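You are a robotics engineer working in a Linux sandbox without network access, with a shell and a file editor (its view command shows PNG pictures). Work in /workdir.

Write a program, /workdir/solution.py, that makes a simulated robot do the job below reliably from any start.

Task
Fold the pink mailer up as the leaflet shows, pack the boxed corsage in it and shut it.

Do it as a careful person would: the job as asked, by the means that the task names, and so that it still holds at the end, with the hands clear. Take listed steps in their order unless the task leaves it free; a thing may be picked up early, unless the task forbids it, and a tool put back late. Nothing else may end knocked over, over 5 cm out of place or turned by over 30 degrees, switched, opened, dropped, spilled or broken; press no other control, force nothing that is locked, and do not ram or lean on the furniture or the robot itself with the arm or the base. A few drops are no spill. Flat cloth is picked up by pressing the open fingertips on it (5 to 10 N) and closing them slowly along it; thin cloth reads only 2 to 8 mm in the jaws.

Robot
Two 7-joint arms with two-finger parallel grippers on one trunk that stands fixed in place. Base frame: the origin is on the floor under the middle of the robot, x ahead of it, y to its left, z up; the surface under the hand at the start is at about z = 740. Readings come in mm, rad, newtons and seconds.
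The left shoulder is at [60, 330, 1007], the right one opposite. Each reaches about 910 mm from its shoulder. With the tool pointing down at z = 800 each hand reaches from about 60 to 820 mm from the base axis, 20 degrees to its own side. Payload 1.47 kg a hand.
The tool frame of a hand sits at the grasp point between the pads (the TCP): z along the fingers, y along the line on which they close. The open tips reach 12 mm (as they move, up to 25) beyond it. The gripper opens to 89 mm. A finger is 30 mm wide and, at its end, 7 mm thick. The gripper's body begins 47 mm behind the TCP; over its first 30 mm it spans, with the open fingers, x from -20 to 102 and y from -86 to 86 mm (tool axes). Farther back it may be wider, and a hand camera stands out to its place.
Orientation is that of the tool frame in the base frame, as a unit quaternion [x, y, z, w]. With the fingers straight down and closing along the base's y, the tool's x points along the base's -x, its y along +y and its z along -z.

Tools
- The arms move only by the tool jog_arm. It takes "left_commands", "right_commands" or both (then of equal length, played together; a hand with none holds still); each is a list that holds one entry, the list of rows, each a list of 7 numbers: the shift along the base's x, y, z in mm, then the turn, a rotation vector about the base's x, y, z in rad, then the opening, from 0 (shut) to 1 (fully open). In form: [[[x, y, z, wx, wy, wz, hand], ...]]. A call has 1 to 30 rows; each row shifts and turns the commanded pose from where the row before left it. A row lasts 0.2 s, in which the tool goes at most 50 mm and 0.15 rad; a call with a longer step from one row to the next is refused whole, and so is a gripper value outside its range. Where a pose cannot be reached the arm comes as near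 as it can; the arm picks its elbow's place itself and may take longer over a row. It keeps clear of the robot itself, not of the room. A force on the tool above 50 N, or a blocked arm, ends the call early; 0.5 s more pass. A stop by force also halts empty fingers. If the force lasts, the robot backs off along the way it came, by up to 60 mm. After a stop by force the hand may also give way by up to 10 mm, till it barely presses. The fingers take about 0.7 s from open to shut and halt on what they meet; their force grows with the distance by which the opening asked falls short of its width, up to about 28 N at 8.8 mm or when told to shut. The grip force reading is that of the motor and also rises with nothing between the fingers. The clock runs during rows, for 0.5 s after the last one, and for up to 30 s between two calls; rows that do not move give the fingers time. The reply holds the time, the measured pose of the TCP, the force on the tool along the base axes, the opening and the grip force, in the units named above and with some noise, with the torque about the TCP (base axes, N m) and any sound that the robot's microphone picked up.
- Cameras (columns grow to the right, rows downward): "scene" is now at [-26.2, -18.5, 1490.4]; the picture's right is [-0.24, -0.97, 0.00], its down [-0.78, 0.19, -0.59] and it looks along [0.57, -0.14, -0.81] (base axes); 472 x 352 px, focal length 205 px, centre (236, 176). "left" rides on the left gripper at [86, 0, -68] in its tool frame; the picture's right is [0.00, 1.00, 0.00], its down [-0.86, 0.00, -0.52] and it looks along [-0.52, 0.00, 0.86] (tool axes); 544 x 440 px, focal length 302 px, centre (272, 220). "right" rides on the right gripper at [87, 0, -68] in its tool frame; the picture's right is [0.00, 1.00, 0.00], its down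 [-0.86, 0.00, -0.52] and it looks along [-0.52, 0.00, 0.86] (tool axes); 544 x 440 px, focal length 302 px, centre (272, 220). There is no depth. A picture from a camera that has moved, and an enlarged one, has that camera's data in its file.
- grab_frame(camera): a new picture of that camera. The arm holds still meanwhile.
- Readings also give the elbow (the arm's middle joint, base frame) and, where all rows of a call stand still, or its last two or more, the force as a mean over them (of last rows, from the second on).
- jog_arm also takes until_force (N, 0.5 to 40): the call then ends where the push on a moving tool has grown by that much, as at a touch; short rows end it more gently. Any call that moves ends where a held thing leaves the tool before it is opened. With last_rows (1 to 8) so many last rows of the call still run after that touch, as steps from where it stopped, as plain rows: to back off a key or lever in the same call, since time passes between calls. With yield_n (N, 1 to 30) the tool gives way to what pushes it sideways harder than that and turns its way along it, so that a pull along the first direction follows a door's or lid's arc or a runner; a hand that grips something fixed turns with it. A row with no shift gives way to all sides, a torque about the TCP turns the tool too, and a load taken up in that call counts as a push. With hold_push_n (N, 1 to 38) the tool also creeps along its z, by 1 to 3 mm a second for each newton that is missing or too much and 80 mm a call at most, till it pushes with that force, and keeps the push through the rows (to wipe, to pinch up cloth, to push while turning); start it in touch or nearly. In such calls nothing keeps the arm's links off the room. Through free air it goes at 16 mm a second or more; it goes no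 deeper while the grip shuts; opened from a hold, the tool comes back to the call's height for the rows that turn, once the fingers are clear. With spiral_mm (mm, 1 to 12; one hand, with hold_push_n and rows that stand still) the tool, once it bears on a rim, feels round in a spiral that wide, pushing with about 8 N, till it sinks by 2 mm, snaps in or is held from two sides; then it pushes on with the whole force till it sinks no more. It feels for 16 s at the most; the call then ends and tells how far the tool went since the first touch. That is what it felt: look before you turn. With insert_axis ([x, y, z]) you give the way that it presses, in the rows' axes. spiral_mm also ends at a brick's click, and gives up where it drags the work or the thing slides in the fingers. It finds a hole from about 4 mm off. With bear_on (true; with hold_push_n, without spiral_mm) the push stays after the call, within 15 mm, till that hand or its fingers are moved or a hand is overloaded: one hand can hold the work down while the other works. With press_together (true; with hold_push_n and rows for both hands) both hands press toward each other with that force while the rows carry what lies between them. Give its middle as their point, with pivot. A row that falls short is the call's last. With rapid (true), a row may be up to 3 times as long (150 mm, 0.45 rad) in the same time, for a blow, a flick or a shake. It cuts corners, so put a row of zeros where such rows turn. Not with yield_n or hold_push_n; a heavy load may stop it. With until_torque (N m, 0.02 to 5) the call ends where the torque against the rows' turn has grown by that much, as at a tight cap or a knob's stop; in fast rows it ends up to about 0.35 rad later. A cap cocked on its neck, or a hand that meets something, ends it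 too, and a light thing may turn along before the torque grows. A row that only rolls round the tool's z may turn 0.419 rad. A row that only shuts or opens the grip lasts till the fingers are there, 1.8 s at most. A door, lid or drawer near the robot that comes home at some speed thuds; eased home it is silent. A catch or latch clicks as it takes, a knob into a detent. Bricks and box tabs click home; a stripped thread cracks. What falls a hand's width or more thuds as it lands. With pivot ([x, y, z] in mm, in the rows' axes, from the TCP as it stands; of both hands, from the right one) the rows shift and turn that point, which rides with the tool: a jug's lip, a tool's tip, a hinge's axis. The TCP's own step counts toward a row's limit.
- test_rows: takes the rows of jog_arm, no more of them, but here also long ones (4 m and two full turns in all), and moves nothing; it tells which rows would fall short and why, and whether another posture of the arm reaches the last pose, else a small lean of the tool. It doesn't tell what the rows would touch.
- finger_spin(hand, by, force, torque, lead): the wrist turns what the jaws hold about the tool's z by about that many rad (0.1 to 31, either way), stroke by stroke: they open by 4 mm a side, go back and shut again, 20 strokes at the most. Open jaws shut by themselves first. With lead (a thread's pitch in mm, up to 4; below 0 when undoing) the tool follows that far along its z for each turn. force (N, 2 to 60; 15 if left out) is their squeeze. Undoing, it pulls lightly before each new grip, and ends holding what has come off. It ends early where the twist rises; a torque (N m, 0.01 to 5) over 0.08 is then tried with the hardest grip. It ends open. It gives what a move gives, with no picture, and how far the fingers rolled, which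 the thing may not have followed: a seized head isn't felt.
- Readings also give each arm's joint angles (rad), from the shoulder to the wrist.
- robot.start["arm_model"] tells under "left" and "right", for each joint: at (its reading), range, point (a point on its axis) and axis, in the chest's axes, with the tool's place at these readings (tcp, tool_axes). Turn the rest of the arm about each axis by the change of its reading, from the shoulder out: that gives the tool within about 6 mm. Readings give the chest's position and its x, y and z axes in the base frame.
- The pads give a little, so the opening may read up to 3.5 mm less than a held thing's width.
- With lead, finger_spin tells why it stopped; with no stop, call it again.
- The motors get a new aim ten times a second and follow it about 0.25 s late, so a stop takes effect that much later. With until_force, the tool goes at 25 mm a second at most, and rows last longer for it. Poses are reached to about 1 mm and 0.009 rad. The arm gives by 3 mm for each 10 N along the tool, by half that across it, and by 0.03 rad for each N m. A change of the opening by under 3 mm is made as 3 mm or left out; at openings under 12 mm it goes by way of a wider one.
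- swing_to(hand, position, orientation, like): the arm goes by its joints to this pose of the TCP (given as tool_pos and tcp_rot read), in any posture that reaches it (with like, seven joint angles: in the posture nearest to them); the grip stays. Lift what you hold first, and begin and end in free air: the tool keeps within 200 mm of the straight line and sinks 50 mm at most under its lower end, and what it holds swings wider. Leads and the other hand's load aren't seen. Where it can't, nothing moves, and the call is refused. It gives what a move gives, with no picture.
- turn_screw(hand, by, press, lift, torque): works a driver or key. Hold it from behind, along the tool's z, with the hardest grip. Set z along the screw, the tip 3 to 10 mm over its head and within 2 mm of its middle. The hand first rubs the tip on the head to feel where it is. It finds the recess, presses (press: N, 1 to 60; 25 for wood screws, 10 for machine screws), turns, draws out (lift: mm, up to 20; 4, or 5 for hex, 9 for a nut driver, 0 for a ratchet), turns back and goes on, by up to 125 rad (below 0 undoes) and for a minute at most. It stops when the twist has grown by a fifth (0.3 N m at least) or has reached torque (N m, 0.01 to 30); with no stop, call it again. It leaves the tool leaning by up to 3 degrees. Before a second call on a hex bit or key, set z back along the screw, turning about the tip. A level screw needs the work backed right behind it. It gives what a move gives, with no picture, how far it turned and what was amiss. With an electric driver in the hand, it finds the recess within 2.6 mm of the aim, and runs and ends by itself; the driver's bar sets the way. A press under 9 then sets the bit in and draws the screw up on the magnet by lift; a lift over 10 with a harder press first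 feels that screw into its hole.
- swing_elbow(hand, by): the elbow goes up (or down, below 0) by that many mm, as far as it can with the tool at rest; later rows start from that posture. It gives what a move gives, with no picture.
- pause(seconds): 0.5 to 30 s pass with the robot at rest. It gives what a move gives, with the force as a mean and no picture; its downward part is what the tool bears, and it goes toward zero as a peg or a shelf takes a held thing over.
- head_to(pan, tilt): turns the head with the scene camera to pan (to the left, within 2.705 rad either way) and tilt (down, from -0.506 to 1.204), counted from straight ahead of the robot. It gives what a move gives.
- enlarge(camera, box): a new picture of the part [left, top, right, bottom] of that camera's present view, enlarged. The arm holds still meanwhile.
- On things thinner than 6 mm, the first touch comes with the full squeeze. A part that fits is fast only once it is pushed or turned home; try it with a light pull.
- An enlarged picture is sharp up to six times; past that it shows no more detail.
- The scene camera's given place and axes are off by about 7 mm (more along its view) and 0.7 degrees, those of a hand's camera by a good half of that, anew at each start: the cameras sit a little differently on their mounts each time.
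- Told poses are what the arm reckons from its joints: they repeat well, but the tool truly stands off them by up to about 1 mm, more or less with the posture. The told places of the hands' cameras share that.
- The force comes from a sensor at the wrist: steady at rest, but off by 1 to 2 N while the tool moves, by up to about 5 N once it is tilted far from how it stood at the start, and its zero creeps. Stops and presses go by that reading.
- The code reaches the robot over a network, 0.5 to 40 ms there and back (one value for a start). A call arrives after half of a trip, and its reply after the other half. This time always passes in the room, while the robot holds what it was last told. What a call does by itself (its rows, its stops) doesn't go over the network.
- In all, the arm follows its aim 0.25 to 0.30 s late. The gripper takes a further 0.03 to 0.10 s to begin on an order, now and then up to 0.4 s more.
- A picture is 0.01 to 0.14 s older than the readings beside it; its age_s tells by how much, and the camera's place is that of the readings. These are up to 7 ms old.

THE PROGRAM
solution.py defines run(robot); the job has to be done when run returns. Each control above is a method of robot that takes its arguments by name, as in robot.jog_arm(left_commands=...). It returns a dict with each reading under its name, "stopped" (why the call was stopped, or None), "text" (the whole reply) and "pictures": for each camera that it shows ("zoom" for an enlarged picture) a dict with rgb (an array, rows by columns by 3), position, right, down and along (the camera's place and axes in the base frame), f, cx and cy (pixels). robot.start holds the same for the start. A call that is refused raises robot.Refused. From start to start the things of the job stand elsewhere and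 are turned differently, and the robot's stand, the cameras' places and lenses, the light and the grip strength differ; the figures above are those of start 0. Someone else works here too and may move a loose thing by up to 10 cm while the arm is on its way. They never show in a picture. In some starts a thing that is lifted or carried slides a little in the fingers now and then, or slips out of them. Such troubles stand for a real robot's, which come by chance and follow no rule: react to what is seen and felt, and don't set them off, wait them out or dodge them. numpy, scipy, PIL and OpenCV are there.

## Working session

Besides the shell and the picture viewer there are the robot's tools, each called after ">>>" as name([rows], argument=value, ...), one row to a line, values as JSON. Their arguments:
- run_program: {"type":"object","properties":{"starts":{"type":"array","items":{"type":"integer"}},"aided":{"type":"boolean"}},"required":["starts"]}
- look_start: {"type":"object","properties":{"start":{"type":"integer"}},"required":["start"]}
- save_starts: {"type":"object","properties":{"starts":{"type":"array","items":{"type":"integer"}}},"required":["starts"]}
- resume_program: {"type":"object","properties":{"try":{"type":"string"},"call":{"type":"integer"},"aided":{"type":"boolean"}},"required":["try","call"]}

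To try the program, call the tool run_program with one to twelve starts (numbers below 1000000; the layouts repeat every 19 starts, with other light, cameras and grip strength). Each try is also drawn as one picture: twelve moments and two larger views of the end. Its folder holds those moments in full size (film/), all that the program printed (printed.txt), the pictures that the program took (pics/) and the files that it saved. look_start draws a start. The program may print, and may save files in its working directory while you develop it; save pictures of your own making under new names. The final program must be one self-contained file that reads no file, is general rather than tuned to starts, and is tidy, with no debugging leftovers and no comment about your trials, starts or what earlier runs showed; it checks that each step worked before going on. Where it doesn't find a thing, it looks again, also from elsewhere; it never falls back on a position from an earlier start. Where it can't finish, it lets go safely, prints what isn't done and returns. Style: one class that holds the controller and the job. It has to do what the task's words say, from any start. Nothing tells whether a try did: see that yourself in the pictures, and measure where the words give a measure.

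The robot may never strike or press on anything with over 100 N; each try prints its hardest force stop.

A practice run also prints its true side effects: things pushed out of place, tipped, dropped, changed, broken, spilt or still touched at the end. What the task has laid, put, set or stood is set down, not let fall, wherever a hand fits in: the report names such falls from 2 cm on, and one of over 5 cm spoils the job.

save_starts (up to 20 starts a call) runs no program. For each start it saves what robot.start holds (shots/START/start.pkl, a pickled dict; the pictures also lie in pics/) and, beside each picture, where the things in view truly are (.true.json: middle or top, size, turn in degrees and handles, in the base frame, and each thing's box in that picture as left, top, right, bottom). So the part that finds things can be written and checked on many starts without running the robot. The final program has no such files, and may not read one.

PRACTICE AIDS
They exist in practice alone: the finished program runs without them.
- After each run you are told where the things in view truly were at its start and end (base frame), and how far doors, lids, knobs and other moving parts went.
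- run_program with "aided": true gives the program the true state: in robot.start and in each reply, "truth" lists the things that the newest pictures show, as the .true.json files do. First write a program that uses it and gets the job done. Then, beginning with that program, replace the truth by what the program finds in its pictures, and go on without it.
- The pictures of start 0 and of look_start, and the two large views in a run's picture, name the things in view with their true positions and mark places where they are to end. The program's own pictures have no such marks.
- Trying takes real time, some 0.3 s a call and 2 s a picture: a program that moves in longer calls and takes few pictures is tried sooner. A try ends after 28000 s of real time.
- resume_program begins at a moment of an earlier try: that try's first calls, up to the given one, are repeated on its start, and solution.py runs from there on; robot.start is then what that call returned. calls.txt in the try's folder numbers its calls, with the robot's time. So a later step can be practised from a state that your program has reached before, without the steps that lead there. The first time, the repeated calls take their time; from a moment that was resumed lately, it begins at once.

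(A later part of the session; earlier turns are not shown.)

```bash
cd /workdir && sed -n 330,690p solution.py
```

```text
            for best in np.argsort(cost)[:min(4, sum(cost < staying))]:
                try:
                    self.call('swing_to', hand=NAME[side], position=way[0][0].tolist(), like=joints[best].tolist(),
                              orientation=Rotation.from_matrix(way[0][1]).as_quat().tolist())
                except self.robot.Refused as why:
                    continue
                self.settle(side)
                break
        self.go(side, way[0])

    # ------------------------------------------------------------------ cameras

    def view(self, picture, camera, blur=0.9):
        """A picture with its pinkness and the slope of that."""
        rgb = np.float32(picture['rgb'])
        red = cv2.GaussianBlur(rgb[..., 0] - rgb[..., 1], (0, 0), blur)
        red /= max(np.percentile(red, 99), 25)
        slope = np.dstack([cv2.Sobel(red, -1, 1, 0), cv2.Sobel(red, -1, 0, 1)]) / 8 * 2.5 * np.hypot(blur, 0.9)
        return dict(picture, rgb=rgb, camera=camera, red=red, slope=slope, nudge=np.zeros(6),
                    axes=np.array([picture['right'], picture['down'], picture['along']], float).T)

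    def picture(self, name):
        return self.view(self.call('grab_frame', camera=name)['pictures'][name], CAMERAS.index(name))

    def zoom(self, point, half):
        """An enlarged picture from the head, so many pixels to either side of a point of the base frame."""
        half, size = vec(half, 0.75 * half), vec(*self.scene['red'].shape[::-1])
        middle = np.clip(self.project(self.scene, point)[0], half, size - half)
        box = np.int32([middle - half, middle + half]).ravel().tolist()
        return self.view(self.call('enlarge', camera='scene', box=box)['pictures']['zoom'], 0)

    def camera(self, view, change=0.0):
        mount = self.mounts[view['camera']] + view['nudge'] + change
        return view['position'] + view['axes'] @ mount[:3], view['axes'] @ Rotation.from_rotvec(mount[3:], degrees=True).as_matrix()

    def project(self, view, points, change=0.0):
        """Pixels of points of the base frame, and the pixels to a millimetre there."""
        eye, axes = self.camera(view, change)
        seen = (points - eye) @ axes
        scale = view['f'] / np.maximum(seen[..., 2], 20)
        return seen[..., :2] * scale[..., None] + (view['cx'], view['cy']), scale

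    def rays(self, view, pixels):
        flat = (pixels - (view['cx'], view['cy'])) / view['f']
        return np.concatenate([flat, np.ones_like(flat[..., :1])], -1) @ self.camera(view)[1].T

    # ------------------------------------------------------------------ seeing the mailer

    @property
    def shape(self):
        """The mailer as numbers: x, y, heading, roll, pitch, rise and the angles of its creases."""
        return vec(*self.origin[:2], self.heading, 0, 0, 0, *self.fold.values())

    def adopt(self, shape):
        self.origin, self.axes = vec(*shape[:2], TABLE), rot('z', shape[2])
        self.fold = dict(zip(HINGES, shape[6:]))

    def frames(self, shape):
        """Turn and shift that take each panel from the flat blank to its place."""
        frames = {'base': (rot('ZXY', shape[2:5]), vec(*shape[:2], TABLE + CARD / 2 + shape[5]))}
        for name, angle in zip(HINGES, shape[6:]):
            (turn, shift), crease = frames[PANELS[name][0]], vec(*PANELS[name][1][0], 0)
            outward = OUTWARD[np.argmax(PANEL_OF == len(frames))]
            bent = turn @ cv2.Rodrigues(np.radians(angle) * vec(-outward[1], outward[0], 0))[0]
            frames[name] = bent, shift + (turn - bent) @ crease
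        return map(np.array, zip(*frames.values()))

    def border(self, shape):
        turns, shifts = self.frames(shape)
        return np.einsum('nij,nj->ni', turns[PANEL_OF], BORDER) + shifts[PANEL_OF]

    def edges(self, view, shape):
        """The border as this camera sees it: pixels, normals that point away from the pink, scale, and how well each point shows."""
        (turns, shifts), eye, points = self.frames(shape), self.camera(view)[0], self.border(shape)
        eyes = np.einsum('pji,pj->pi', turns, eye - shifts)
        toward = eyes[PANEL_OF] - BORDER
        toward /= np.linalg.norm(toward, axis=1, keepdims=True)
        face = np.sign(BORDER[:, 2])
        flutes = (face != 0) & (np.sum(toward * OUTWARD, 1) > 0.35)
        outward, up = np.einsum('nij,nj->ni', turns[PANEL_OF], OUTWARD), turns[PANEL_OF, :, 2]
        pixels, scale = self.project(view, points)
        tangent = self.project(view, points + np.cross(up, outward))[0] - pixels
        length = np.linalg.norm(tangent, axis=1)
        normals = tangent[:, ::-1] * (1, -1) / length[:, None]
        away = self.project(view, points + np.where(flutes[:, None], -face[:, None] * up, outward))[0] - pixels
        normals *= np.sign(np.sum(normals * away, 1))[:, None]
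        pixels = pixels + normals * (scale * CARD / 2 * (face == 0))[:, None]

        def depths(gap):
            rays = np.einsum('pji,nj->pni', turns, self.rays(view, pixels + normals * (gap * scale)[:, None]))
            depth = -eyes[:, None, 2] / np.where(rays[..., 2] == 0, 1e-9, rays[..., 2])
            cells = np.int32(np.clip((eyes[:, None, :2] + rays[..., :2] * depth[..., None]) * 2 + 600, 0, 1199))
            hit = (PANEL_MAP[cells[..., 0], cells[..., 1]] == np.arange(len(turns))[:, None]) & (depth > 0)
            return np.where(hit, depth, np.inf)

        depth, within, beyond = view['f'] / scale, depths(-2.5), depths(3.5).min(0)
        own, within = within[PANEL_OF, np.arange(len(depth))], within.min(0)
        shows = np.isfinite(within) & (within > np.where(np.isinf(own), depth, own) - 1)
        shows &= np.where(flutes, beyond > depth - 12, np.isinf(beyond) & (face * toward[:, 2] >= 0))
        shows &= np.all((pixels > 6) & (pixels < np.array(view['red'].shape[::-1]) - 6), 1) & (depth > 30)
        crowded = (cdist(pixels[shows], pixels[flutes]) < 4 * scale[flutes]) & (depth[shows, None] > depth[flutes] + 15)
        shows[shows] = ~crowded.any(1)
        return pixels, normals, scale, shows * np.minimum(length / scale, 1)

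    def fall(self, view, pixels, normals):
        """How steeply the pink ends at these pixels, going outward; about 1 at a clear edge."""
        return -np.sum(sample(view['slope'], pixels) * normals, -1)

    def support(self, views, shape):
        """How many border points are seen to be edges, less those that lie in plain pink; and how many should show."""
        counts = np.zeros(2)
        for view in views:
            pixels, normals, scale, shows = self.edges(view, shape)
            steps = normals * scale[:, None]
            seen = np.clip(3 * self.fall(view, pixels + steps * vec(-1, 0, 1)[:, None, None], normals).max(0) - 0.4, 0, 1)
            plain = (1 - seen) * (sample(view['red'], pixels + steps * vec(0, 1.5, 3)[:, None, None]).min(0) > 0.4)
            counts += (seen - 0.7 * plain) @ shows, shows.sum()
        return counts

    def agreement(self, views, shape):
        seen, due = self.support(views, shape)
        return seen / max(due, 100)

    def misses(self, view, shape, span):
        """Looks across the border for the end of the pink: which points find it, their normals, how far off it is and how sure."""
        pixels, normals, scale, shows = self.edges(view, shape)
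        offsets = np.linspace(-span, span, 33)[:, None] * np.maximum(scale, 0.8) / scale
        fall = self.fall(view, pixels + normals * (offsets * scale)[..., None], normals)
        best = np.argmax(fall * np.hanning(49)[8:-8, None], 0), np.arange(len(scale))
        near = (np.abs(offsets - offsets[best]) * scale < 1.6) * np.maximum(fall - 0.6 * fall[best], 0)
        found = (shows > 0) & (fall[best] > 0.17)
        weights = shows * np.clip(2.5 * fall[best], 0, 1) ** 2 / (0.6 + view['f'] / scale / 400) ** 2
        return found, (normals / scale[:, None])[found], (offsets * near).sum(0)[found] / near.sum(0)[found], weights[found]

    def fit(self, views, shape, slack, spans, learn=False):
        """Draws the shape onto the edges that the views show; slack is how far each of its numbers may be off.
        The cameras' mounts and each view's own small error are fitted with it; with learn, the mounts are kept."""
        free, mounts = np.flatnonzero(slack), self.mounts
        stiff = block_diag(np.diag(slack[free] ** -2.0), self.knowledge, *[np.diag(VIEW_SLACK[view['camera']] ** -2.0) for view in views])
        change, first, prior = np.zeros(len(stiff)), len(free), shape
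        for view in views:
            view['nudge'] = np.zeros(6)
        for span in spans:
            points = np.array([self.border(shape + step) for step in (0, *0.1 * np.eye(len(shape))[free])])
            rows, misses, weights = [], [], []
            for number, view in enumerate(views):
                found, normals, miss, weight = self.misses(view, shape, span)
                pixels = [*self.project(view, points[:, found])[0], *[self.project(view, points[0, found], step)[0] for step in 0.1 * np.eye(6)]]
                slopes = np.sum((pixels[1:] - pixels[0]) * normals, 2).T * 10
                cameras = np.eye(3 + len(views))[[view['camera'], 3 + number]].sum(0)
                rows.append(np.hstack([slopes[:, :first], np.kron(cameras, slopes[:, first:])]))
                misses.append(miss)
                weights.append(weight)
            rows, misses, weights, step = np.vstack(rows), np.concatenate(misses), np.concatenate(weights), 0 * change
            for width in span * vec(1, 0.6, 0.4, 0.3):
                pull = rows.T * weights / (1 + ((misses - rows @ step) / width) ** 2) ** 2
                step = np.linalg.solve(pull @ rows + stiff, pull @ misses - stiff @ change)
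            change += step
            shape, self.mounts = prior + change[:first] @ np.eye(len(shape))[free], mounts + change[first:first + 18].reshape(3, 6)
            for view, nudge in zip(views, change[first + 18:].reshape(-1, 6)):
                view['nudge'] = nudge
        if learn:
            self.knowledge = np.linalg.inv(np.linalg.inv(pull @ rows + stiff)[first:first + 18, first:first + 18])
        else:
            for view in views:
                view['nudge'] += (self.mounts - mounts)[view['camera']]
            self.mounts = mounts
        return shape

    def scan(self, views, shape, hinge):
        """The shape with the angle of one crease that best fits the views."""
        angles = np.arange(-45 if hinge == 'lid' else 0, 100, 1.5 if hinge in ('lid', 'back wall') else 2.5)
        trials = np.tile(shape, (len(angles), 1))
        trials[:, 6 + HINGES.index(hinge)] = angles
        return max(trials, key=lambda trial: self.support(views, trial)[0])

    def slack(self, shape, hinges):
        """How far each number of the shape may have changed; flat creases and those of finished walls stay as they are."""
        fold = dict(zip(HINGES, shape[6:]), base=0)
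        loose = [name in hinges or (fold[name] or fold[PANELS[name][0]]) and fold[name] != 90 for name in HINGES]
        return np.concatenate([(5, 5, 2), vec(0.7, 0.4, 0.7) * self.walled, 4 * np.array(loose, bool)])

    @property
    def walled(self):
        return any(self.fold[name + ' wall top'] == 90 for name in NAME.values())

    def follow(self, views, shape, hinges):
        for hinge in hinges:
            shape = self.scan(views, shape, hinge)
        return self.fit(views, shape, self.slack(shape, hinges), (9, 6, 4, 2.5, 2))

    def search(self, view, shape, span, swing, step):
        """The place and heading near those of the shape at which the border best fits the view."""
        coarse = self.view(view, view['camera'], 0.5 * step * self.project(view, vec(*shape[:2], TABLE))[1])
        shows, shifts, best = np.flatnonzero(self.edges(view, shape)[3] > 0.2)[::3], grid(span, step), (-np.inf, shape)
        for turn in np.arange(-swing, swing + 0.1, step / 3):
            turned = shape + np.eye(len(shape))[2] * turn
            pixels = self.project(view, self.border(turned)[shows] + shifts[:, None])[0]
            score = np.clip(self.fall(coarse, pixels, self.edges(view, turned)[1][shows]), -0.6, 0.6).sum(1)
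            if score.max() > best[0]:
                turned[:2] += shifts[score.argmax(), :2]
                best = score.max(), turned
        return best[1]

    def look(self, side, *hinges):
        """Finds the mailer anew with the head's and one hand's camera; hinges are the creases that may stand at any angle."""
        for half in (66, 85, 110):
            views = [self.zoom(self.world((30, 0, 50)), half), self.picture(NAME[side])]
            shape = self.follow(views, self.shape, hinges)
            if self.agreement(views, shape) < 0.5:
                found = self.search(views[0], self.shape, 2 * half - 6, 36, 9)
                shape = max(shape, self.follow(views, found, hinges), key=lambda shape: self.agreement(views, shape))
            if self.agreement(views, shape) > 0.25:
                return self.adopt(self.fit(views, shape, self.slack(shape, hinges), (4, 2.5, 2), learn=not self.walled))
            self.go(side, self.here(side, (0, side * 25, 25)))
        raise RuntimeError('the mailer is not to be seen')

    def table_edge(self):
        """The x at which the table's top begins above its dark rim."""
        view = self.zoom(self.origin - (100, 0, 0), 100)
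        x, y = np.meshgrid(np.arange(100, self.origin[0] - 40), self.origin[1] + np.arange(-330, 331, 10))
        light = sample(np.log(view['rgb'][..., 1:].sum(2) + 20), self.project(view, np.dstack([x, y, 0 * x + TABLE]))[0])
        rise = np.tanh(light[:, 6:] - light[:, :-6]).mean(0)
        return x[0, rise.argmax() + 3] if rise.max() > 0.15 else self.origin[0] - HALF_U - WALL

    # ------------------------------------------------------------------ seeing the corsage

    def tints(self, view, places, blur):
        """Redness, greenness and brightness, whatever the light, blurred by so many millimetres at these places."""
        blur = max(blur * np.median(self.project(view, places)[1]), 0.7)
        red, green, blue = np.log(cv2.split(cv2.GaussianBlur(view['rgb'], (0, 0), blur) + 5))
        tints = np.dstack([red - green, 2 * green - red - blue])
        return np.dstack([tints - np.clip(np.median(tints, (0, 1)), -0.15, 0.15), red]) / 0.15

    def corsage_fits(self, view, places, angles, blur):
        """How well the red rose, the green leaves and the rim of the dark pad fit at each angle and place; 4 at best."""
        image, fits = self.tints(view, places, blur), []
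        rims = [PAD_RIM[:, :3] + out * (1.2 * blur + 1.5) * PAD_RIM[:, 3:] for out in (1, -1)]
        for angle in angles:
            rose, leaves, beside, outside, inside = [sample(image, self.project(view, places[:, None] + part @ rot('z', angle).T)[0])
                                                     for part in (ROSE, LEAVES, BESIDE_ROSE, *rims)]
            fits.append([np.tanh(rose[..., 0] - np.median(beside[..., 0], 1)[:, None]).mean(1),
                         np.tanh(leaves[..., 1]).mean(1) - np.tanh(beside[..., 1]).mean(1).clip(0),
                         np.tanh(outside - inside)[..., 2].mean(1)])
        return np.sum(fits, 1) + np.min(fits, 1)

    def spot_corsage(self, view, place, span, angle=-110, swing=90):
        """The middle of the corsage's foot and its angle, if the view shows it within span of a place and at its height."""
        far = span > 100
        places, angles = place + grid(span, 5 if far else 2.5), np.arange(angle - swing, angle + swing, 10 if far else 5)
        red = sample(self.tints(view, places, 3), self.project(view, places[:, None] + ROSE[0])[0])[:, 0, 0]
        places = places[(red >= min(0.5, red.max())) | (not far)]
        for blur, step, turn in ((3 if far else 1.8, 1.5, 3), (1.5, 0.5, 1), (1.2, 0.5, 1)):
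            fits = self.corsage_fits(view, places, angles, blur)
            row, column = np.unravel_index(fits.argmax(), fits.shape)
            place, angle = places[column], angles[row]
            places, angles = place + grid(4 * step, step), angle + turn * np.arange(-4, 5)
        return (place, angle) if fits.max() > (2.0 if far else 1.6) else None

    def find_corsage(self, side):
        """Looks for the corsage in the mailer, if the hand is over that, and on the table beside it."""
        view, beside = self.picture(NAME[side]), self.origin + (100, side * 150, 0)
        packed = self.over_mailer(side) and self.spot_corsage(view, self.world((0, 0, CARD)), 35)
        return packed or self.spot_corsage(view, beside, 380) or self.spot_corsage(self.zoom(beside, 100), beside, 380)

    # ------------------------------------------------------------------ holding

    def hold(self, side, u, v, push=20.0, lean=35.0, yaw=0.0, pull=0.0):
        """Bears on the card with the shut fingers while the other hand works."""
        axes = hand(side, lean, yaw)

        def over(height, out=0.0):
            return self.at(vec(u, side * (v + out), CARD + 7 * sin(lean) + height), axes)

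        self.enter(side, [over(130, 50), over(60, 5), over(1), over(68), over(143, 90)])
        self.look(side)
        self.go(side, over(60, 5), over(12), over(1))
        self.bear(side, push, vec(-0.12 * push - pull, side * 0.04 * push, 0))

    def bear(self, side, push, shift, sink=0.0):
        """Presses down and stays so; shift makes up for the way in which the arm gives sideways."""
        press = dict(hold_push_n=push, bear_on=True, insert_axis=[0, 0, -1])
        touch, idle, overloads = self.here(side), self.force(side), self.overloads
        load = [self.here(side, shift * across - vec(0, 0, sink * min(1, 2 * down) + (1 + 0.22 * push) * down))
                for across, down in ((0, 0.15), (0.15, 0.35), (0.4, 0.6), (0.7, 0.85), (0.9, 1), (1, 1))]
        self.go(side, *load, step=4)
        self.go(side, *[self.here(side)] * 5, **press)
        ease = (self.force(side) - idle) * vec(0.55, 0.55, 0)
        if np.linalg.norm(ease) > 2:
            self.go(side, *[self.here(side, ease * part) for part in (0.5, 1, 1)], **press)
        else:
            ease *= 0
        self.holds[side], self.strain[side] = (touch, push, shift, sink), shift + ease - vec(0, 0, 0.38 * push)
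        if self.overloads > overloads:
            self.renew_hold(side)

    def renew_hold(self, side):
        touch, *press = self.holds.pop(side)
        self.settle(side)
        self.go(side, touch, touch, step=5)
        self.bear(side, *press)

    def renew_holds(self):
        """An overload of either hand ends every push that was left on."""
        self.overloads += 1
        if self.overloads > 12:
            raise RuntimeError('the hands are overloaded again and again')
        for side in list(self.holds):
            self.renew_hold(side)

    def ease(self, side, rise=12.0):
        """Takes the push off a hand that bears down."""
        position, axes = self.measured(side)
        self.holds.pop(side, None)
        self.aim[side] = position + self.axes @ self.strain.pop(side, vec(0, 0, 0)), axes
        self.go(side, *[(point, axes, self.width[side]) for point in
                        ((position + self.aim[side][0]) / 2, position, position + vec(0, 0, rise))])
        self.settle(side)

    def let_up(self, side):
        self.ease(side)
        self.go(side, self.here(side, (0, 0, 55)), self.here(side, (0, side * 90, 130)))

    def drag(self, x, y):
        """Slides the blank to a place and squares it, held lightly by the ends of its back ears between the two hands."""
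        def beside(side, gap, height, part=0.0):
            turn = rot('z', self.heading * (1 - part))
            spot = self.origin + (goal - self.origin) * part + turn @ vec(80, side * (158 + gap), floor[side] + height + reach(0))
            return spot, turn @ hand(side, yaw=90), 0.0

        def slide(side, gap):
            count = int(max(abs(self.heading) / 3, np.linalg.norm(goal - self.origin) / 11)) + 1
            return [beside(side, gap, 1.4, part) for part in (*np.linspace(0, 1, count + 1), 1)]

        goal, floor = vec(x, y, self.origin[2]), dict.fromkeys(NAME, 0.0)
        for side in NAME:
            self.enter(side, [beside(side, 8, 170), *slide(side, 0), beside(side, 8, 170, 1)])
        self.look(RIGHT)
        for _ in range(5):
            self.move({side: [beside(side, 7, 170), beside(side, 7, 30)] for side in NAME})
            before = self.origin
            self.look(RIGHT)
            if np.linalg.norm(self.origin - before) > 6:
                self.move({side: [self.here(side, (0, 0, 140))] for side in NAME})
                continue
            self.move({side: [beside(side, 7, 4)] for side in NAME})
            idle = {side: self.force(side) for side in NAME}
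            for side in NAME:
                self.go(side, beside(side, 7, -4), step=1, until_force=2)
                floor[side] = np.clip(self.tip(side)[2], -2, 2)
            self.move({side: [beside(side, 7, 2.5), beside(side, 2, 1.4)] for side in NAME}, step=3)
            for gap in (-2, -3, -4):
                self.move({side: [beside(side, gap, 1.4)] * 2 for side in NAME}, step=2)
                if sum(side * (self.force(side) - idle[side])[1] for side in NAME) > 3:
                    break
            self.move({side: slide(side, gap) for side in NAME})
            self.origin, self.axes = goal, np.eye(3)
            self.move({side: [self.here(side, (0, side * 8, up)) for up in (1, 8, 170)] for side in NAME})
            self.look(RIGHT)
            if np.linalg.norm(goal - self.origin) < 8 and abs(self.heading) < 3:
                return
```

```bash
cd /workdir && sed -n 690,1010p solution.py
```

```text
                return
        raise RuntimeError('the blank could not be laid straight')

    # ------------------------------------------------------------------ front wall, back wall and ears

    def flick(self, side, hinge, edge, outward, yaw, lead, path, then, width=FULL):
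        """Raises a flap that lies flat: a pad presses on its edge and takes it up by friction.
        The path gives the edge's way as shifts from where it lies; then is the way that the hand takes next."""
        outward = vec(*outward, 0)
        axes = Rotation.from_rotvec(1.05 * CARD / width * np.cross([0, 0, 1], outward)).as_matrix() @ hand(side, yaw=yaw)
        radius = path[-1] @ path[-1] / (-2 * path[-1] @ outward)

        def pad(out, shift=(0, 0, 0)):
            return self.at(vec(*edge, 0) + outward * out + shift, axes, width, outward)

        def raised():
            self.look(side, hinge)
            return radius * sin(min(self.fold[hinge], 90)) > 13

        self.enter(side, [pad(7, (0, 0, 130)), pad(7), pad(-lead, path[-1]), pad(15, path[-1] * vec(0, 0, 1)), *then])
        for more in (0, 1.5, 3, 4.5, -1.5, 1, 3, 6):
            if raised():
                return
            self.go(side, pad(7, (0, 0, 12)), pad(7, (0, 0, 4)))
            self.go(side, pad(7, (0, 0, -4)), step=1, until_force=2)
            floor = vec(0, 0, self.measured(side)[0][2] - pad(7)[0][2])
            dip = vec(0, 0, -0.8 - 0.3 * lead * max(outward[0], 0))
            way = [pad(-(lead + more) * part, floor + dip * part) for part in (0, 0.5, 1, 1)]
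            way += [pad(-lead - more, floor + shift) for shift in (dip + vec(0, 0, 1.5), *path)]
            self.go(side, *way)
            self.go(side, pad(15, path[-1]), pad(15, path[-1] * vec(0, 0, 1)))
        if not raised():
            raise RuntimeError(f'the {hinge} could not be raised')

    def fold_until(self, side, hinge, least, fold, leave, dwell, *others):
        """Takes a flap beyond its place, holds it there till the crease sets and looks whether it stays."""
        for _ in range(3):
            self.go(side, *fold())
            self.wait(dwell)
            self.go(side, *leave())
            self.look(side, *others, hinge)
            if self.fold[hinge] >= least:
                return
        raise RuntimeError(f'the {hinge} does not stay folded')

    def front_wall(self, side):
        front = vec(-1, 0, 0)

        def pad(angle, radius):
            axes = hand(side, yaw=90, pitch=np.interp(angle, (40, 90), (15, 3)), lean=np.interp(angle, (70, 120), (0, 24)))
            point = vec(-HALF_U - radius * cos(angle) - 1.5 * sin(angle), side * np.interp(angle, (30, 90), (35, 55)),
                        1.5 + radius * sin(angle) - 1.5 * cos(angle) + 15 * abs(axes[2, 0]))
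            return self.at(point, axes, FULL, front)

        def fold():
            return [pad(25, 82), pad(4, 68)] + [pad(angle, np.interp(angle, (5, 45), (54, 46))) for angle in range(5, 146, 10)]

        def leave():
            return [*fold()[-2:7:-1], pad(70, 130)]

        path = [vec(58 * (1 - cos(angle)) - ease, 0, 58 * sin(angle)) for angle, ease in ((6, 0), (18, 0), (32, 1), (46, 2), (58, 3))]
        away = self.at(vec(-20, side * 130, 140), hand(side, yaw=95), FULL)
        self.flick(side, 'front wall', (-HALF_U - WALL, side * 35), front[:2], 90, 12.0, path, [*fold(), *leave(), away])
        self.fold_until(side, 'front wall', 70, fold, leave, 7)
        self.go(side, away)

    def back_wall(self, side):
        """Lifts the lid by a wing, and the back wall with it, as far as the holding hand leaves room."""
        def pad(angle, radius):
            axes = hand(side, yaw=95, pitch=np.interp(angle, (30, 70), (-10, 0)))
            return self.at(vec(HALF_U + radius * cos(angle), side * 108, radius * sin(angle)), axes, FULL, vec(1, 0, 0))

        def fold():
            return [pad(25, 172), pad(2, 168)] + [pad(angle, np.interp(angle, (2, 20, 60), (156, 147, 136)))
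                                                  for angle in (2, 5, 10, *range(20, 61, 10), 72)]

        def leave():
            return [pad(55, 138), pad(40, 150), pad(30, 200), pad(45, 270)]

        path = [vec(-156 * (1 - cos(angle)), 0, 156 * sin(angle)) for angle in (2, 7, 15, 24, 33, 42)]
        self.flick(side, 'back wall', (211.0, side * 107.3), (0.97, side * 0.242), 104, 7.0, path, fold() + leave())
        self.fold_until(side, 'back wall', 26, fold, leave, 2)

    def back_over(self, side):
        def pad(angle, out=0.0, up=0.0):
            inward = max(angle, 90)
            point = vec(HALF_U + 221 * cos(angle) - 20 * cos(inward) + out, side * np.interp(angle, (30, 90), (45, 10)),
                        221 * sin(angle) - 20 * sin(inward) + up)
            return self.at(point, hand(side, np.interp(angle, (30, 100), (14, 0)), 90), FULL, vec(1, 0, 0))

        def fold():
            first = np.clip(self.fold['back wall'] - 5, 22, 70)
            return [pad(first, 12, 60), pad(first, 10)] + [pad(angle) for angle in range(30, 151, 10) if angle > first]

        def leave():
            return [pad(angle) for angle in range(140, 69, -10)] + [pad(70, 0, 65)]

        away = self.at(vec(0, side * 200, 240), hand(side, yaw=90))
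        self.enter(side, [pad(27, 5, 90), *fold(), *leave(), away])
        self.look(side, 'back wall')
        self.fold_until(side, 'back wall', 70, fold, leave, 7)
        self.go(side, away)

    def tow(self, side, x, y):
        """Slides the blank to another place by its front wall."""
        def astride(z, width):
            lean = 90 - self.fold['front wall']
            return self.at(vec(-HALF_U - z * sin(lean), side * 45, z), hand(side, yaw=90, pitch=lean), width)

        shift = vec(x, y, self.origin[2]) - self.origin
        position, axes, _ = astride(35, 0)
        self.go(-side, self.here(-side, (0, max(shift[1], 0), 0)))
        self.enter(side, [astride(140, 40), astride(35, 40), (position + shift, axes, 0), (position + shift + vec(0, 0, 105), axes, 40)])
        self.look(side)
        for _ in range(3):
            if np.linalg.norm(self.origin[:2] - (x, y)) < 15:
                return
            self.go(side, astride(85, 40), astride(35, 40), *[astride(35, 0)] * 4)
            self.carry(side, x, y)
            self.go(side, *[self.here(side, width=40)] * 2, astride(140, 40))
            self.look(side)
        raise RuntimeError('the blank could not be moved')

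    def ears(self, side):
        """Sweeps both ears of one side round with the shut fingers."""
        def tip(end, angle, radius=None, gap=0.0, rise=0.0):
            axes = hand(side, lean=50, swing=12 if end > 0 else -14 + 4 * side)
            corners = np.array([[x, y, 0] for x in (-15, 15) for y in (-7, 7)]) @ axes.T
            along, push = vec(-end * sin(angle), side * cos(angle), 0), vec(-end * cos(angle), -side * sin(angle), 0)
            point = vec(end * 58.0, side * EAR_V, 16 + rise) + along * (radius or 39 - 10 * sin(2 * angle))
            return self.at(point - push * (1.5 + gap + max(corners @ push)), axes)

        def fold(end):
            return [tip(end, 0, 85, 20, 35), tip(end, 0, 36, 20)] + [tip(end, angle) for angle in (*range(0, 157, 15), 162, 162, 162)]

        def leave(end):
            return [tip(end, angle) for angle in (140, 120, 100, 80, 60)] + [tip(end, 20, 100, 0, 35), entry()]

        def entry():
            return self.at(vec(0, side * 190, 105), hand(side, lean=42))

        self.enter(side, [entry(), *fold(-1), *leave(-1), *fold(1), *leave(1)])
        self.look(side)
        for end, name in ((-1, 'front'), (1, 'back')):
            self.fold_until(side, f'{NAME[side]} {name} ear', 72, lambda: fold(end), lambda: leave(end), 6.5)

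    def jaws(self, side, z, width, out=0.0):
        """The hand over the middle of a side wall."""
        return self.at(vec(0, side * (EAR_V + out), z), hand(side), width)

    def straddle(self, side):
        """Holds the blank down with a finger on either side of two folded ears."""
        self.enter(side, [self.jaws(side, 150, 56, 70), self.jaws(side, 80, 56, 5), self.jaws(side, 6, 56, 5), self.jaws(side, 130, 30, 70)])
        self.look(side)
        self.go(side, self.jaws(side, 80, 56, 5), self.jaws(side, 16, 56, 5), self.jaws(side, 6, 56, 5))
        self.bear(side, 25, vec(-2, side * 5, 0))

    def pinch_ears(self, side):
        self.ease(side)
        self.go(side, self.jaws(side, 22, 56, 4), self.jaws(side, 22, 20, 2), *[self.jaws(side, 22, 0)] * 2)

    def free_ears(self, side):
        self.ease(side)
        self.go(side, *[self.here(side, width=30)] * 2, self.jaws(side, 85, 30), self.jaws(side, 130, 30, 70))

    # ------------------------------------------------------------------ side walls

    def finger(self, side, x, z, lean, width, which):
        """Puts the outer (1) or inner (-1) fingertip x outside a side wall's crease and z above the table."""
        return self.at(vec(-8, side * (HALF_V + x), z + 2), hand(side, lean, pitch=12), width, vec(0, side * which, 0))

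    def side_up(self, side):
        """Raises a side wall and creases it."""
        def fold():
            way = [self.finger(side, *polar(angle, radius), 10, 45, 1) for angle, radius in
                   ((14, 140), (2, 134), (2, 123), (3, 116), (8, 112), (18, 108), (31, 104), (45, 100), (60, 98), (75, 96), (90, 94))]
            return way + [self.finger(side, *polar(angle, 38, 60.7), 12, 45, 1) for angle in (110, 130, 145)]

        def leave():
            return [*fold()[-2:7:-1], self.finger(side, 90, 115, 12, 45, 1), self.finger(side, 115, 125, 12, 0, -1)]

        path = [vec(0, -side * 60 * (1 - cos(angle)), 60 * sin(angle)) for angle in (6, 18, 34, 50, 66)]
        self.flick(side, NAME[side] + ' inner wall', (-24, side * 216.5), (0, side), 0, 6.5, path, fold() + leave(), 64)
        self.fold_until(side, NAME[side] + ' outer wall', 22, fold, leave, 0.5)

    def rolling(self, side):
        """The shut fingers tip the inner wall over; then they open and go down astride the outer wall."""
        points = [(*polar(35, 115), 0), *[(*polar(angle, 90), 0) for angle in (42, 55, 70, 85, 95)]]
        points += [(*polar(angle, 34, 60.7), width) for angle, width in
                   ((120, 0), (135, 0), (135, 17), (135, 34), (135, 34), (150, 34), (165, 34), (180, 34))]
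        way = [self.finger(side, x + 7, z, 12, width, -1) for x, z, width in points]
        return way + [self.finger(side, x, z, lean, 34, 1) for x, z, lean in ((4, 48, 8), (2.5, 38, 3), (2, 28, 0))]

    def seat(self, side, u, z, width, pitch=36, out=0.0):
        """The jaws astride a side wall, pitched so far that the palm can reach its top."""
        return self.at(vec(u, side * (EAR_V + out), z), hand(side, pitch=pitch), width)

    def seating(self, side):
        return [self.seat(side, 8, 31, 34, 24, -12)] + [self.seat(side, 28, 31, width, out=out) for width, out in
                                                        ((34, -12), (28, -8), (20, -4), (14, -2))]

    def side_over(self, side, first):
        """Rolls the inner wall over the ears and pinches it against the outer wall."""
        self.enter(side, [self.finger(side, 115, 125, 12, 0, -1), *self.rolling(side), *self.seating(side),
                          self.clasp(side, 10, 0), self.clasp(side, 85, 0), self.clasp(side, 110, 0, 90)])
        self.look(side)
        way = self.rolling(side)
        self.go(side, *way[:-4])
        if first:
            self.bear(-side, 23, vec(-1.5, -side * 5, 0), 14)
        self.go(side, *way[-4:])
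        self.go(side, *self.seating(side), *[self.seat(side, 28, 31, 0)] * 18)
        if first:
            self.ease(-side, 1.5)
        if self.reading[NAME[side] + '_opening'] > 15:
            raise RuntimeError(f'the {NAME[side]} inner wall is jammed')

    def lean_on(self, side, load, most, width=None):
        """Moves a hand that is in touch toward feeling this force, sinking by no more than most."""
        miss = load - self.force(side)
        sink = np.clip(0.3 * miss[2], -3, most)
        shift = vec(-0.3 * sink, side * 0.5 * sink, -sink) - np.clip(0.3 * miss, -2, 2) * vec(1, 1, 0)
        return self.go(side, *[self.here(side, shift * part, width) for part in (0.5, 0.9, 1)], step=5)

    def latch(self, side):
        """Presses the top of a pinched wall down with the palm, while the inner finger works its tabs into their slots."""
        idle, heard = self.force(side), self.clicks
        middle = self.tip(side)[1]

        def pad(z, roll, width):
            return self.at(vec(28, middle - side * 4.5, z), rot('x', side * roll) @ hand(side, pitch=36), width, vec(0, -side, 0))

        self.go(side, *[pad(31, 0, 13)] * 2, pad(31, 5, 19), *[pad(31, 10, 25)] * 2, pad(20, 10, 25), step=4)
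        self.lean_on(side, idle + vec(0, -side * 2, 18), 5)
        for push, out, most, width in ((18, 3, 3, 18), (28, 4, 4, 18), (30, 3, 3, 18), (32, 0, 2, 13), (33, 0, 2, 27),
                                       (34, 0, 2, 13), (36, 0, 2, 27), (37, 0, 2, 13), (38, 0, 2, 27)):
            stopped = self.lean_on(side, idle + vec(0, -side * out, push), most, width)
            if stopped or self.clicks > heard:
                break
        for _ in range(5 * (self.clicks > heard)):
            stopped = self.lean_on(side, idle + vec(0, -side * 2, 33), 2.5, 20)
            if stopped or self.force(side)[2] > idle[2] + 26:
                break
        self.go(side, pad(27, 10, 25), pad(31, 5, 19), pad(31, 0, 13), *[self.seat(side, 28, 31, 0, out=side * middle - EAR_V)] * 5)
        return self.clicks > heard

    def side_wall(self, side, first):
        self.side_up(side)
        if first:
            self.pinch_ears(-side)
        self.side_over(side, first)
        if not any(self.latch(side) for _ in range(3)):
            raise RuntimeError(f'the tabs of the {NAME[side]} wall are not in their slots')
        self.fold.update({NAME[side] + part: 90.0 for part in (' outer wall', ' wall top', ' inner wall', ' front ear', ' back ear')})
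        self.fold.update({'front wall': 90.5, 'back wall': 89.0})
        self.go(side, *[self.here(side, width=30)] * 2, self.clasp(side, 33, 22), self.clasp(side, 10, 22), *[self.clasp(side, 10, 0)] * 5)

    def clasp(self, side, z, width, out=0.0):
        """The jaws astride the middle of a finished side wall."""
        return self.at(vec(-12, side * (EAR_V + out), z), hand(side, pitch=18), width)

    def carry(self, side, x, y):
        """Slides the mailer to another place and squares it, by the wall that this hand pinches."""
        (position, axes, width), goal = self.here(side), vec(x, y, TABLE)
        way = []
        for part in (0.1, 0.3, 0.5, 0.7, 0.9, 1, 1):
            turn = rot('z', -self.heading * part)
            way.append((self.origin + (goal - self.origin) * part + turn @ (position - self.origin), turn @ axes, width))
        self.go(side, *way)
        self.origin, self.axes = goal, np.eye(3)

    def keep(self, side):
        """Holds the mailer down by the wall that this hand pinches."""
        self.bear(side, 20, vec(-2, side * 3, 0))

    def take_wall(self, side):
        self.enter(side, [self.clasp(side, 110, 40, 60), self.clasp(side, 70, 40), self.clasp(side, 10, 26),
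                          self.clasp(side, 85, 30), self.clasp(side, 110, 30, 90)])
        self.look(side)
        self.go(side, self.clasp(side, 75, 40), self.clasp(side, 40, 26), self.clasp(side, 10, 26), *[self.clasp(side, 10, 0)] * 5)
        self.keep(side)

    def leave_wall(self, side):
        self.ease(side, 0.5)
        self.go(side, *[self.here(side, width=30)] * 2, self.clasp(side, 85, 30), self.clasp(side, 110, 30, 90))

    # ------------------------------------------------------------------ lid

    @property
    def lid(self):
        """How far the lid stands forward of upright."""
        return self.fold['lid'] + self.fold['back wall'] - 90

    def lid_back(self, side):
        """Bends the lid back, out of the way of the second side wall."""
        def tip(angle, gap=0.0):
            point = vec(HALF_U + 85 * sin(angle) - (8 + gap) * cos(angle), side * 40, 60.5 + 85 * cos(angle) + (8 + gap) * sin(angle))
            return self.at(point, hand(side, 8, pitch=36 - angle / 4))

        def entry():
            return self.at(vec(-10, side * 150, 170), hand(side, 8, pitch=20))

        def bend():
            return [tip(-5, 25), *[tip(angle) for angle in (-5, 8, 22, 36, 48, 48, 48, 25)], tip(0, 20), entry()]

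        self.enter(side, [entry(), *bend()])
        self.look(side, 'lid')
        for _ in range(3):
            self.go(side, *bend())
            self.look(side, 'lid')
            if self.lid < -9:
                return
        raise RuntimeError('the lid stands in the way of the side wall')

    def tuck(self, side):
        """Pinches the tuck and creases it by tilting the hand one way while it takes the lid the other way."""
        def pose(angle, fold, width, along=14.0, v=35.0):
            return self.at(on_tuck(angle, fold, along, side * v), hand(side, 12, 90, angle + fold), width)

        def fold():
            lid, tuck = self.lid, self.fold['tuck flap']
```

```bash
cd /workdir && sed -n 1010,1310p solution.py
```

```text
            lid, tuck = self.lid, self.fold['tuck flap']
            way = [pose(lid, tuck, 50, 20, 120), pose(lid, tuck, 50), *[pose(lid, tuck, 0)] * 5]
            return way + [pose(lid + (-58 - lid) * part, tuck + (112 - tuck) * part, 0) for part in np.linspace(0, 1, 9)]

        def leave():
            return [pose(-45, 85, 0), pose(-32, 60, 0), *[pose(-32, 60, 40)] * 3, pose(-32, 60, 40, 30, 160)]

        self.enter(side, [pose(-15, 0, 60, 20, 170), *fold(), *leave()])
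        self.look(side, 'lid', 'tuck flap')
        self.fold_until(side, 'tuck flap', 40, fold, leave, 0.5, 'lid')

    def wing(self, side):
        """Sweeps a wing round with the shut fingers; the lid gives way meanwhile, first forward and then back."""
        def tip(angle, radius=37.0, gap=0.0, load=1.0):
            v = WING_V + radius * cos(angle) + (1.5 + gap) * sin(angle) + 3
            inward = radius * sin(angle) - (1.5 + gap) * cos(angle) - 7 * np.clip(3 * cos(angle), -1, 1)
            point = on_lid(self.lid + 13 * load * cos(angle), 54, side * v, inward)
            return self.at(point, hand(side, 78, 90, self.lid))

        def fold():
            return [tip(0, 85, 18, 0), tip(0, 37, 14, 0)] + [tip(angle) for angle in (*range(0, 151, 15), 158, 158)]

        def leave():
            return [tip(130), tip(105), tip(80, load=0), tip(50, 50, 10, 0), tip(20, 110, 0, 0)]

        self.enter(side, [tip(20, 110, 10, 0), *fold(), *leave(), self.clasp(side, 130, 0, 100)])
        self.look(side, 'lid')
        self.fold_until(side, NAME[side] + ' lid wing', SQUARE, fold, leave, 7)

    def level(self, side, height, out=0.0):
        """The hand lying level beside the mailer, with the edge of its shut fingers over the top of a side wall."""
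        return self.at(vec(5, side * (88.5 + out), WALL + CARD + 15 + height), hand(side, 86, 90))

    def side_view(self, side):
        """Looks at the lid from the side, where its angle shows, with the other hand out of the way."""
        self.park(-side)
        self.enter(side, [self.level(side, 45, 130), self.level(side, 1)])
        self.look(side, 'lid')

    def steady(self, side):
        """Holds the mailer down by the top of a side wall, clear of the lid."""
        self.go(side, self.level(side, 25, 15))
        self.look(side)
        self.go(side, self.level(side, 6), self.level(side, 1))
        self.bear(side, 22, vec(0, 0, 0))

    def shut(self, side):
        """Draws the lid down with the far finger and steers the tuck in behind the front wall with the near one.
        Leaves off if the other hand loses its hold or the lid catches; tells whether the lid went home."""
        def hook(angle, along, pitch, width=FULL, gap=0.0):
            return self.at(on_lid(angle, along, side * 15, -1.5 - gap), hand(side, 0, 90, pitch), width, vec(1, 0, 0))

        def die(angle, fold, along, down):
            far, near = on_lid(angle, along, 0, -1.5), on_tuck(angle, fold, down, 0, -1.5)
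            chord = far - near
            return hook(angle, along, np.degrees(np.arctan2(chord[2], chord[0])), np.linalg.norm(chord))

        def press(height):
            return self.at(vec(-35, side * 15, WALL + 3 + height), hand(side, 5, 90))

        def draw():
            return [hook(self.lid, 140, -8, gap=8), hook(self.lid, 97, -8, gap=8)] + [
                hook(angle, np.interp(angle, (10, 50), (97, 84)), np.interp(angle, (20, 50), (-8, -26)))
                for angle in range(-20, 51, 10) if angle > self.lid]

        def steer():
            return [die(50, 35, 76, 44), die(50, 50, 70, 42), die(51, 70, 70, 42), die(52, 85, 70, 42), die(53, 100, 70, 42),
                    die(54, 114, 70, 42), die(58, 114, 70, 41), die(62, 112, 70, 38), die(67, 110, 70, 34), die(72, 106, 70, 30)]

        def close():
            return [die(75, 95, 70, 22), hook(78, 70, 0, 52), hook(80, 72, -14, 40), hook(84, 76, -14, 30), hook(88, 80, -12, 24),
                    press(4), press(3)]

        away = self.at(vec(-20, side * 160, 170), hand(side, 10, 90))
        self.enter(side, [hook(-25, 180, -5, gap=-10), *draw(), *steer(), *close(), press(30), away])
        self.look(side)
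        way, idle, home = draw(), self.force(side), False
        for part in [way[first:first + 2] for first in range(0, len(way), 2)] + [steer(), close()]:
            if self.tip(-side)[2] < WALL + 10 or np.linalg.norm(self.force(side) - idle) > 9:
                self.go(side, self.here(side, (0, 0, 230 - self.tip(side)[2])))
                break
            self.go(side, *part)
        else:
            self.go(side, press(-5), step=2, until_force=5)
            home = self.tip(side)[2] < WALL + 4.5
            if home:
                self.fold['tuck flap'] = 88.0
                self.wait(6)
            self.go(side, press(30))
        self.go(side, away)
        self.ease(-side)
        self.go(-side, self.level(-side, 20, 30))
        self.wait(3)
        return home

    def finish(self):
        """Shuts the lid, after folding again any wing that has been bent outward."""
        self.side_view(LEFT)
        for side in NAME:
            if self.fold[NAME[side] + ' lid wing'] < SQUARE:
                self.take_wall(-side)
                self.wing(side)
                self.leave_wall(-side)
                self.side_view(LEFT)
        for _ in range(4):
            self.steady(LEFT)
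            home = self.shut(RIGHT)
            self.side_view(LEFT)
            if home and self.lid > 76:
                return
        raise RuntimeError('the lid does not stay shut')

    # ------------------------------------------------------------------ corsage

    def over_floor(self, side, height, u=-7.0, v=0.0, width=0.0):
        """The hand that holds the corsage, squared to the mailer."""
        position, axes, _ = self.at(vec(u, side * v, height), hand(side, yaw=90), CORSAGE[1])
        return position, axes, width

    def pick(self, side, place, angle):
        """Takes the corsage by its long sides and brings it over the mailer; tells whether it is held there."""
        def over(height, width):
            return vec(*place[:2], place[2] + height + reach(min(width, CORSAGE[1]))), rot('z', angle) @ DOWN, width

        def bring():
            return [over(35, 0)] + [self.over_floor(side, *point) for point in ((40, -20, 200), (92, -52, 165), (92, -52), (92,))]

        def stays(shift, turn):
            nonlocal place, angle
            found = self.spot_corsage(self.picture(NAME[side]), place, 40)
            if not found:
                return False
            moved, turned = np.linalg.norm(found[0] - place), (found[1] - angle + 90) % 180 - 90
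            place, angle = found[0], angle + turned
            return moved < shift and abs(turned) < turn

        packed = self.within(place, HALF_U, HALF_V)
        wide = 66 if packed else 80
        if packed:
            self.go(side, over(130, wide))
        else:
            if self.over_mailer(side):
                self.go(side, self.over_floor(side, 150, -52, 200, wide))
            self.enter(side, [over(150, wide), over(19, wide), *bring(), self.over_floor(side, 28), self.over_floor(side, 130, -45)])
        for height, shift, turn in ((55, 30, 25), (19, 8, 8)):
            if not stays(shift, turn) or self.go(side, over(height, wide), **dict(until_force=6) if height < CORSAGE[2] else {}):
                break
        else:
            self.go(side, *[over(19, 0)] * 5)
            if self.holds_corsage(side):
                self.go(side, *bring()[:1 if packed else 3])
            if self.holds_corsage(side) and not packed:
                self.look(side)
                self.go(side, *bring()[3:])
            if self.holds_corsage(side):
                return True
        self.withdraw(side, wide)
        return False

    def withdraw(self, side, width):
        """Opens the fingers and raises the hand, keeping clear of the lid."""
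        u, _, z = self.tip(side)
        self.go(side, *[self.here(side, width=width)] * 3, self.here(side, (0, 0, max(0, 85 - z)), width),
                self.here(side, ((-45 - u) * self.over_mailer(side), 0, 135 - z), width))

    def over_mailer(self, side):
        return self.within(self.measured(side)[0], HALF_U + 10, HALF_V + 40)

    def holds_corsage(self, side):
        return abs(self.reading[NAME[side] + '_opening'] - CORSAGE[1]) < 6

    def within(self, place, u, v):
        return all(np.abs(self.local(place)[:2]) < (u, v))

    def set_down(self, side):
        """Lowers the corsage onto the middle of the floor, wherever it has slid to in the fingers."""
        held = self.world(self.tip(side) - (0, 0, 19))
        place, _ = self.spot_corsage(self.picture(NAME[side]), held, 30, self.heading - 90, 5) or (held, 0)
        v = np.clip(side * (self.tip(side) - self.local(place))[1], -30, 30)
        self.go(side, self.over_floor(side, self.tip(side)[2], v=v))
        self.go(side, self.over_floor(side, 10, v=v), step=3, until_force=4)
        if self.tip(side)[2] > 45:
            raise RuntimeError('the corsage does not go into the mailer')
        self.withdraw(side, 62)

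    def pack(self, side):
        """Looks from above one part of the table after another, till the corsage is seen in the middle of the mailer."""
        for x, y, yaw in 2 * ((20, 300, 0), (120, 330, 50), (-40, 60, 90), (60, 430, 90), (160, 180, 30)):
            self.enter(side, [(self.origin + (x, side * y, 250), hand(side, yaw=yaw), FULL)])
            for _ in range(4):
                found = self.find_corsage(side)
                if not found:
                    break
                if self.within(found[0], 17, 24):
                    return
                if self.pick(side, *found):
                    self.set_down(side)
            self.go(side, self.here(side, (0, 0, max(0, 200 - self.tip(side)[2]))))
        raise RuntimeError('the corsage is not in the mailer')

    # ------------------------------------------------------------------ the job

    def park(self, side):
        y = max(self.world((60, 0, 0))[1] + side * 300, -265)
        self.enter(side, [(vec(430, y, self.origin[2] + 250), hand(side, yaw=50), FULL)])

    def views(self, side):
        """Pictures of the flat blank from one hand, turned three ways."""
        way = []
        for yaw, u, height in ((35, 60, 240), (135, 60, 240), (85, -20, 170)):
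            axes = hand(side, yaw=yaw)
            place = self.world((u, 0, height)) + axes[:, 0] * 60 + vec(0, side * 30, 0)
            way.append((np.clip(place, (330, 50 if side == LEFT else -200, 0), (520, 400 if side == LEFT else 150, 2000)), axes, FULL))
        self.enter(side, way)
        pictures = []
        for point in way:
            self.go(side, point)
            pictures.append(self.picture(NAME[side]))
        self.park(side)
        return pictures

    def survey(self):
        """Finds the flat blank, and learns from many views of it how the cameras sit on their mounts."""
        slack = np.pad((30, 30, 10), (0, 3 + len(HINGES)))
        for pan in (0.22, 0.22, 0.6, -0.2):
            self.call('head_to', pan=pan, tilt=1.0)
            self.scene = self.picture('scene')
            self.adopt(self.search(self.scene, self.shape * (slack == 0) + np.pad((420, 80), (0, len(slack) - 2)), 330, 75, 15))
            self.park(LEFT)
            self.park(RIGHT)
            view = self.zoom(self.world((70, 0, 0)), 85)
            self.adopt(self.fit([view], self.shape, slack, (15, 10, 6, 3)))
            if self.agreement([view], self.shape) > 0.35:
                views = [*self.views(LEFT), *self.views(RIGHT), self.zoom(self.world((70, 0, 0)), 85)]
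                shape = self.fit(views, self.shape, slack, (25, 18, 12, 8, 5, 3, 2))
                if self.agreement(views, shape) > 0.6:
                    return self.adopt(self.fit(views, shape, slack, (8, 5, 3, 2, 2), learn=True))
        raise RuntimeError('the flat blank is not to be seen')

    def let_go(self):
        """Puts down what is carried, opens the fingers and raises both hands."""
        for side in NAME:
            self.ease(side, 0.5)
            if self.holds_corsage(side) and self.width[side] == 0:
                self.go(side, self.here(side, (0, 0, 15 - self.tip(side)[2])), step=3, until_force=4)
            width = min(self.reading[NAME[side] + '_opening'] + 14, FULL)
            self.go(side, *[self.here(side, width=width)] * 3, self.here(side, (0, 0, max(0, 190 - self.tip(side)[2])), width))

    def run(self):
        try:
            self.do_job()
        except (RuntimeError, self.robot.Refused) as reason:
            print(f'The mailer is not packed and shut: {reason}.')
            self.holds.clear()
            self.let_go()

    def do_job(self):
        self.survey()
        x = self.table_edge() + 132
        self.drag(x, np.interp(x, (385, 467), (185, 20)))
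        self.hold(LEFT, 22, 30, 30, pull=3)
        self.front_wall(RIGHT)
        self.back_wall(RIGHT)
        self.let_up(LEFT)
        self.hold(LEFT, 0, 135, 20, 40)
        self.back_over(RIGHT)
        self.let_up(LEFT)

        self.tow(RIGHT, 430, 210)
        self.hold(RIGHT, -14, 142, 20, 0, 85)
        self.ears(LEFT)
        self.straddle(LEFT)
        self.let_up(RIGHT)
        self.ears(RIGHT)

        self.side_wall(RIGHT, first=True)
        self.free_ears(LEFT)
        self.carry(RIGHT, 415, 138)
        self.keep(RIGHT)
        self.lid_back(LEFT)
        self.side_wall(LEFT, first=False)
        self.keep(LEFT)
        self.leave_wall(RIGHT)

        self.tuck(RIGHT)
        self.wing(RIGHT)
        self.take_wall(RIGHT)
        self.leave_wall(LEFT)
        self.wing(LEFT)
        self.leave_wall(RIGHT)

        self.pack(RIGHT)
        self.finish()


def run(robot):
    MailerJob(robot).run()
```

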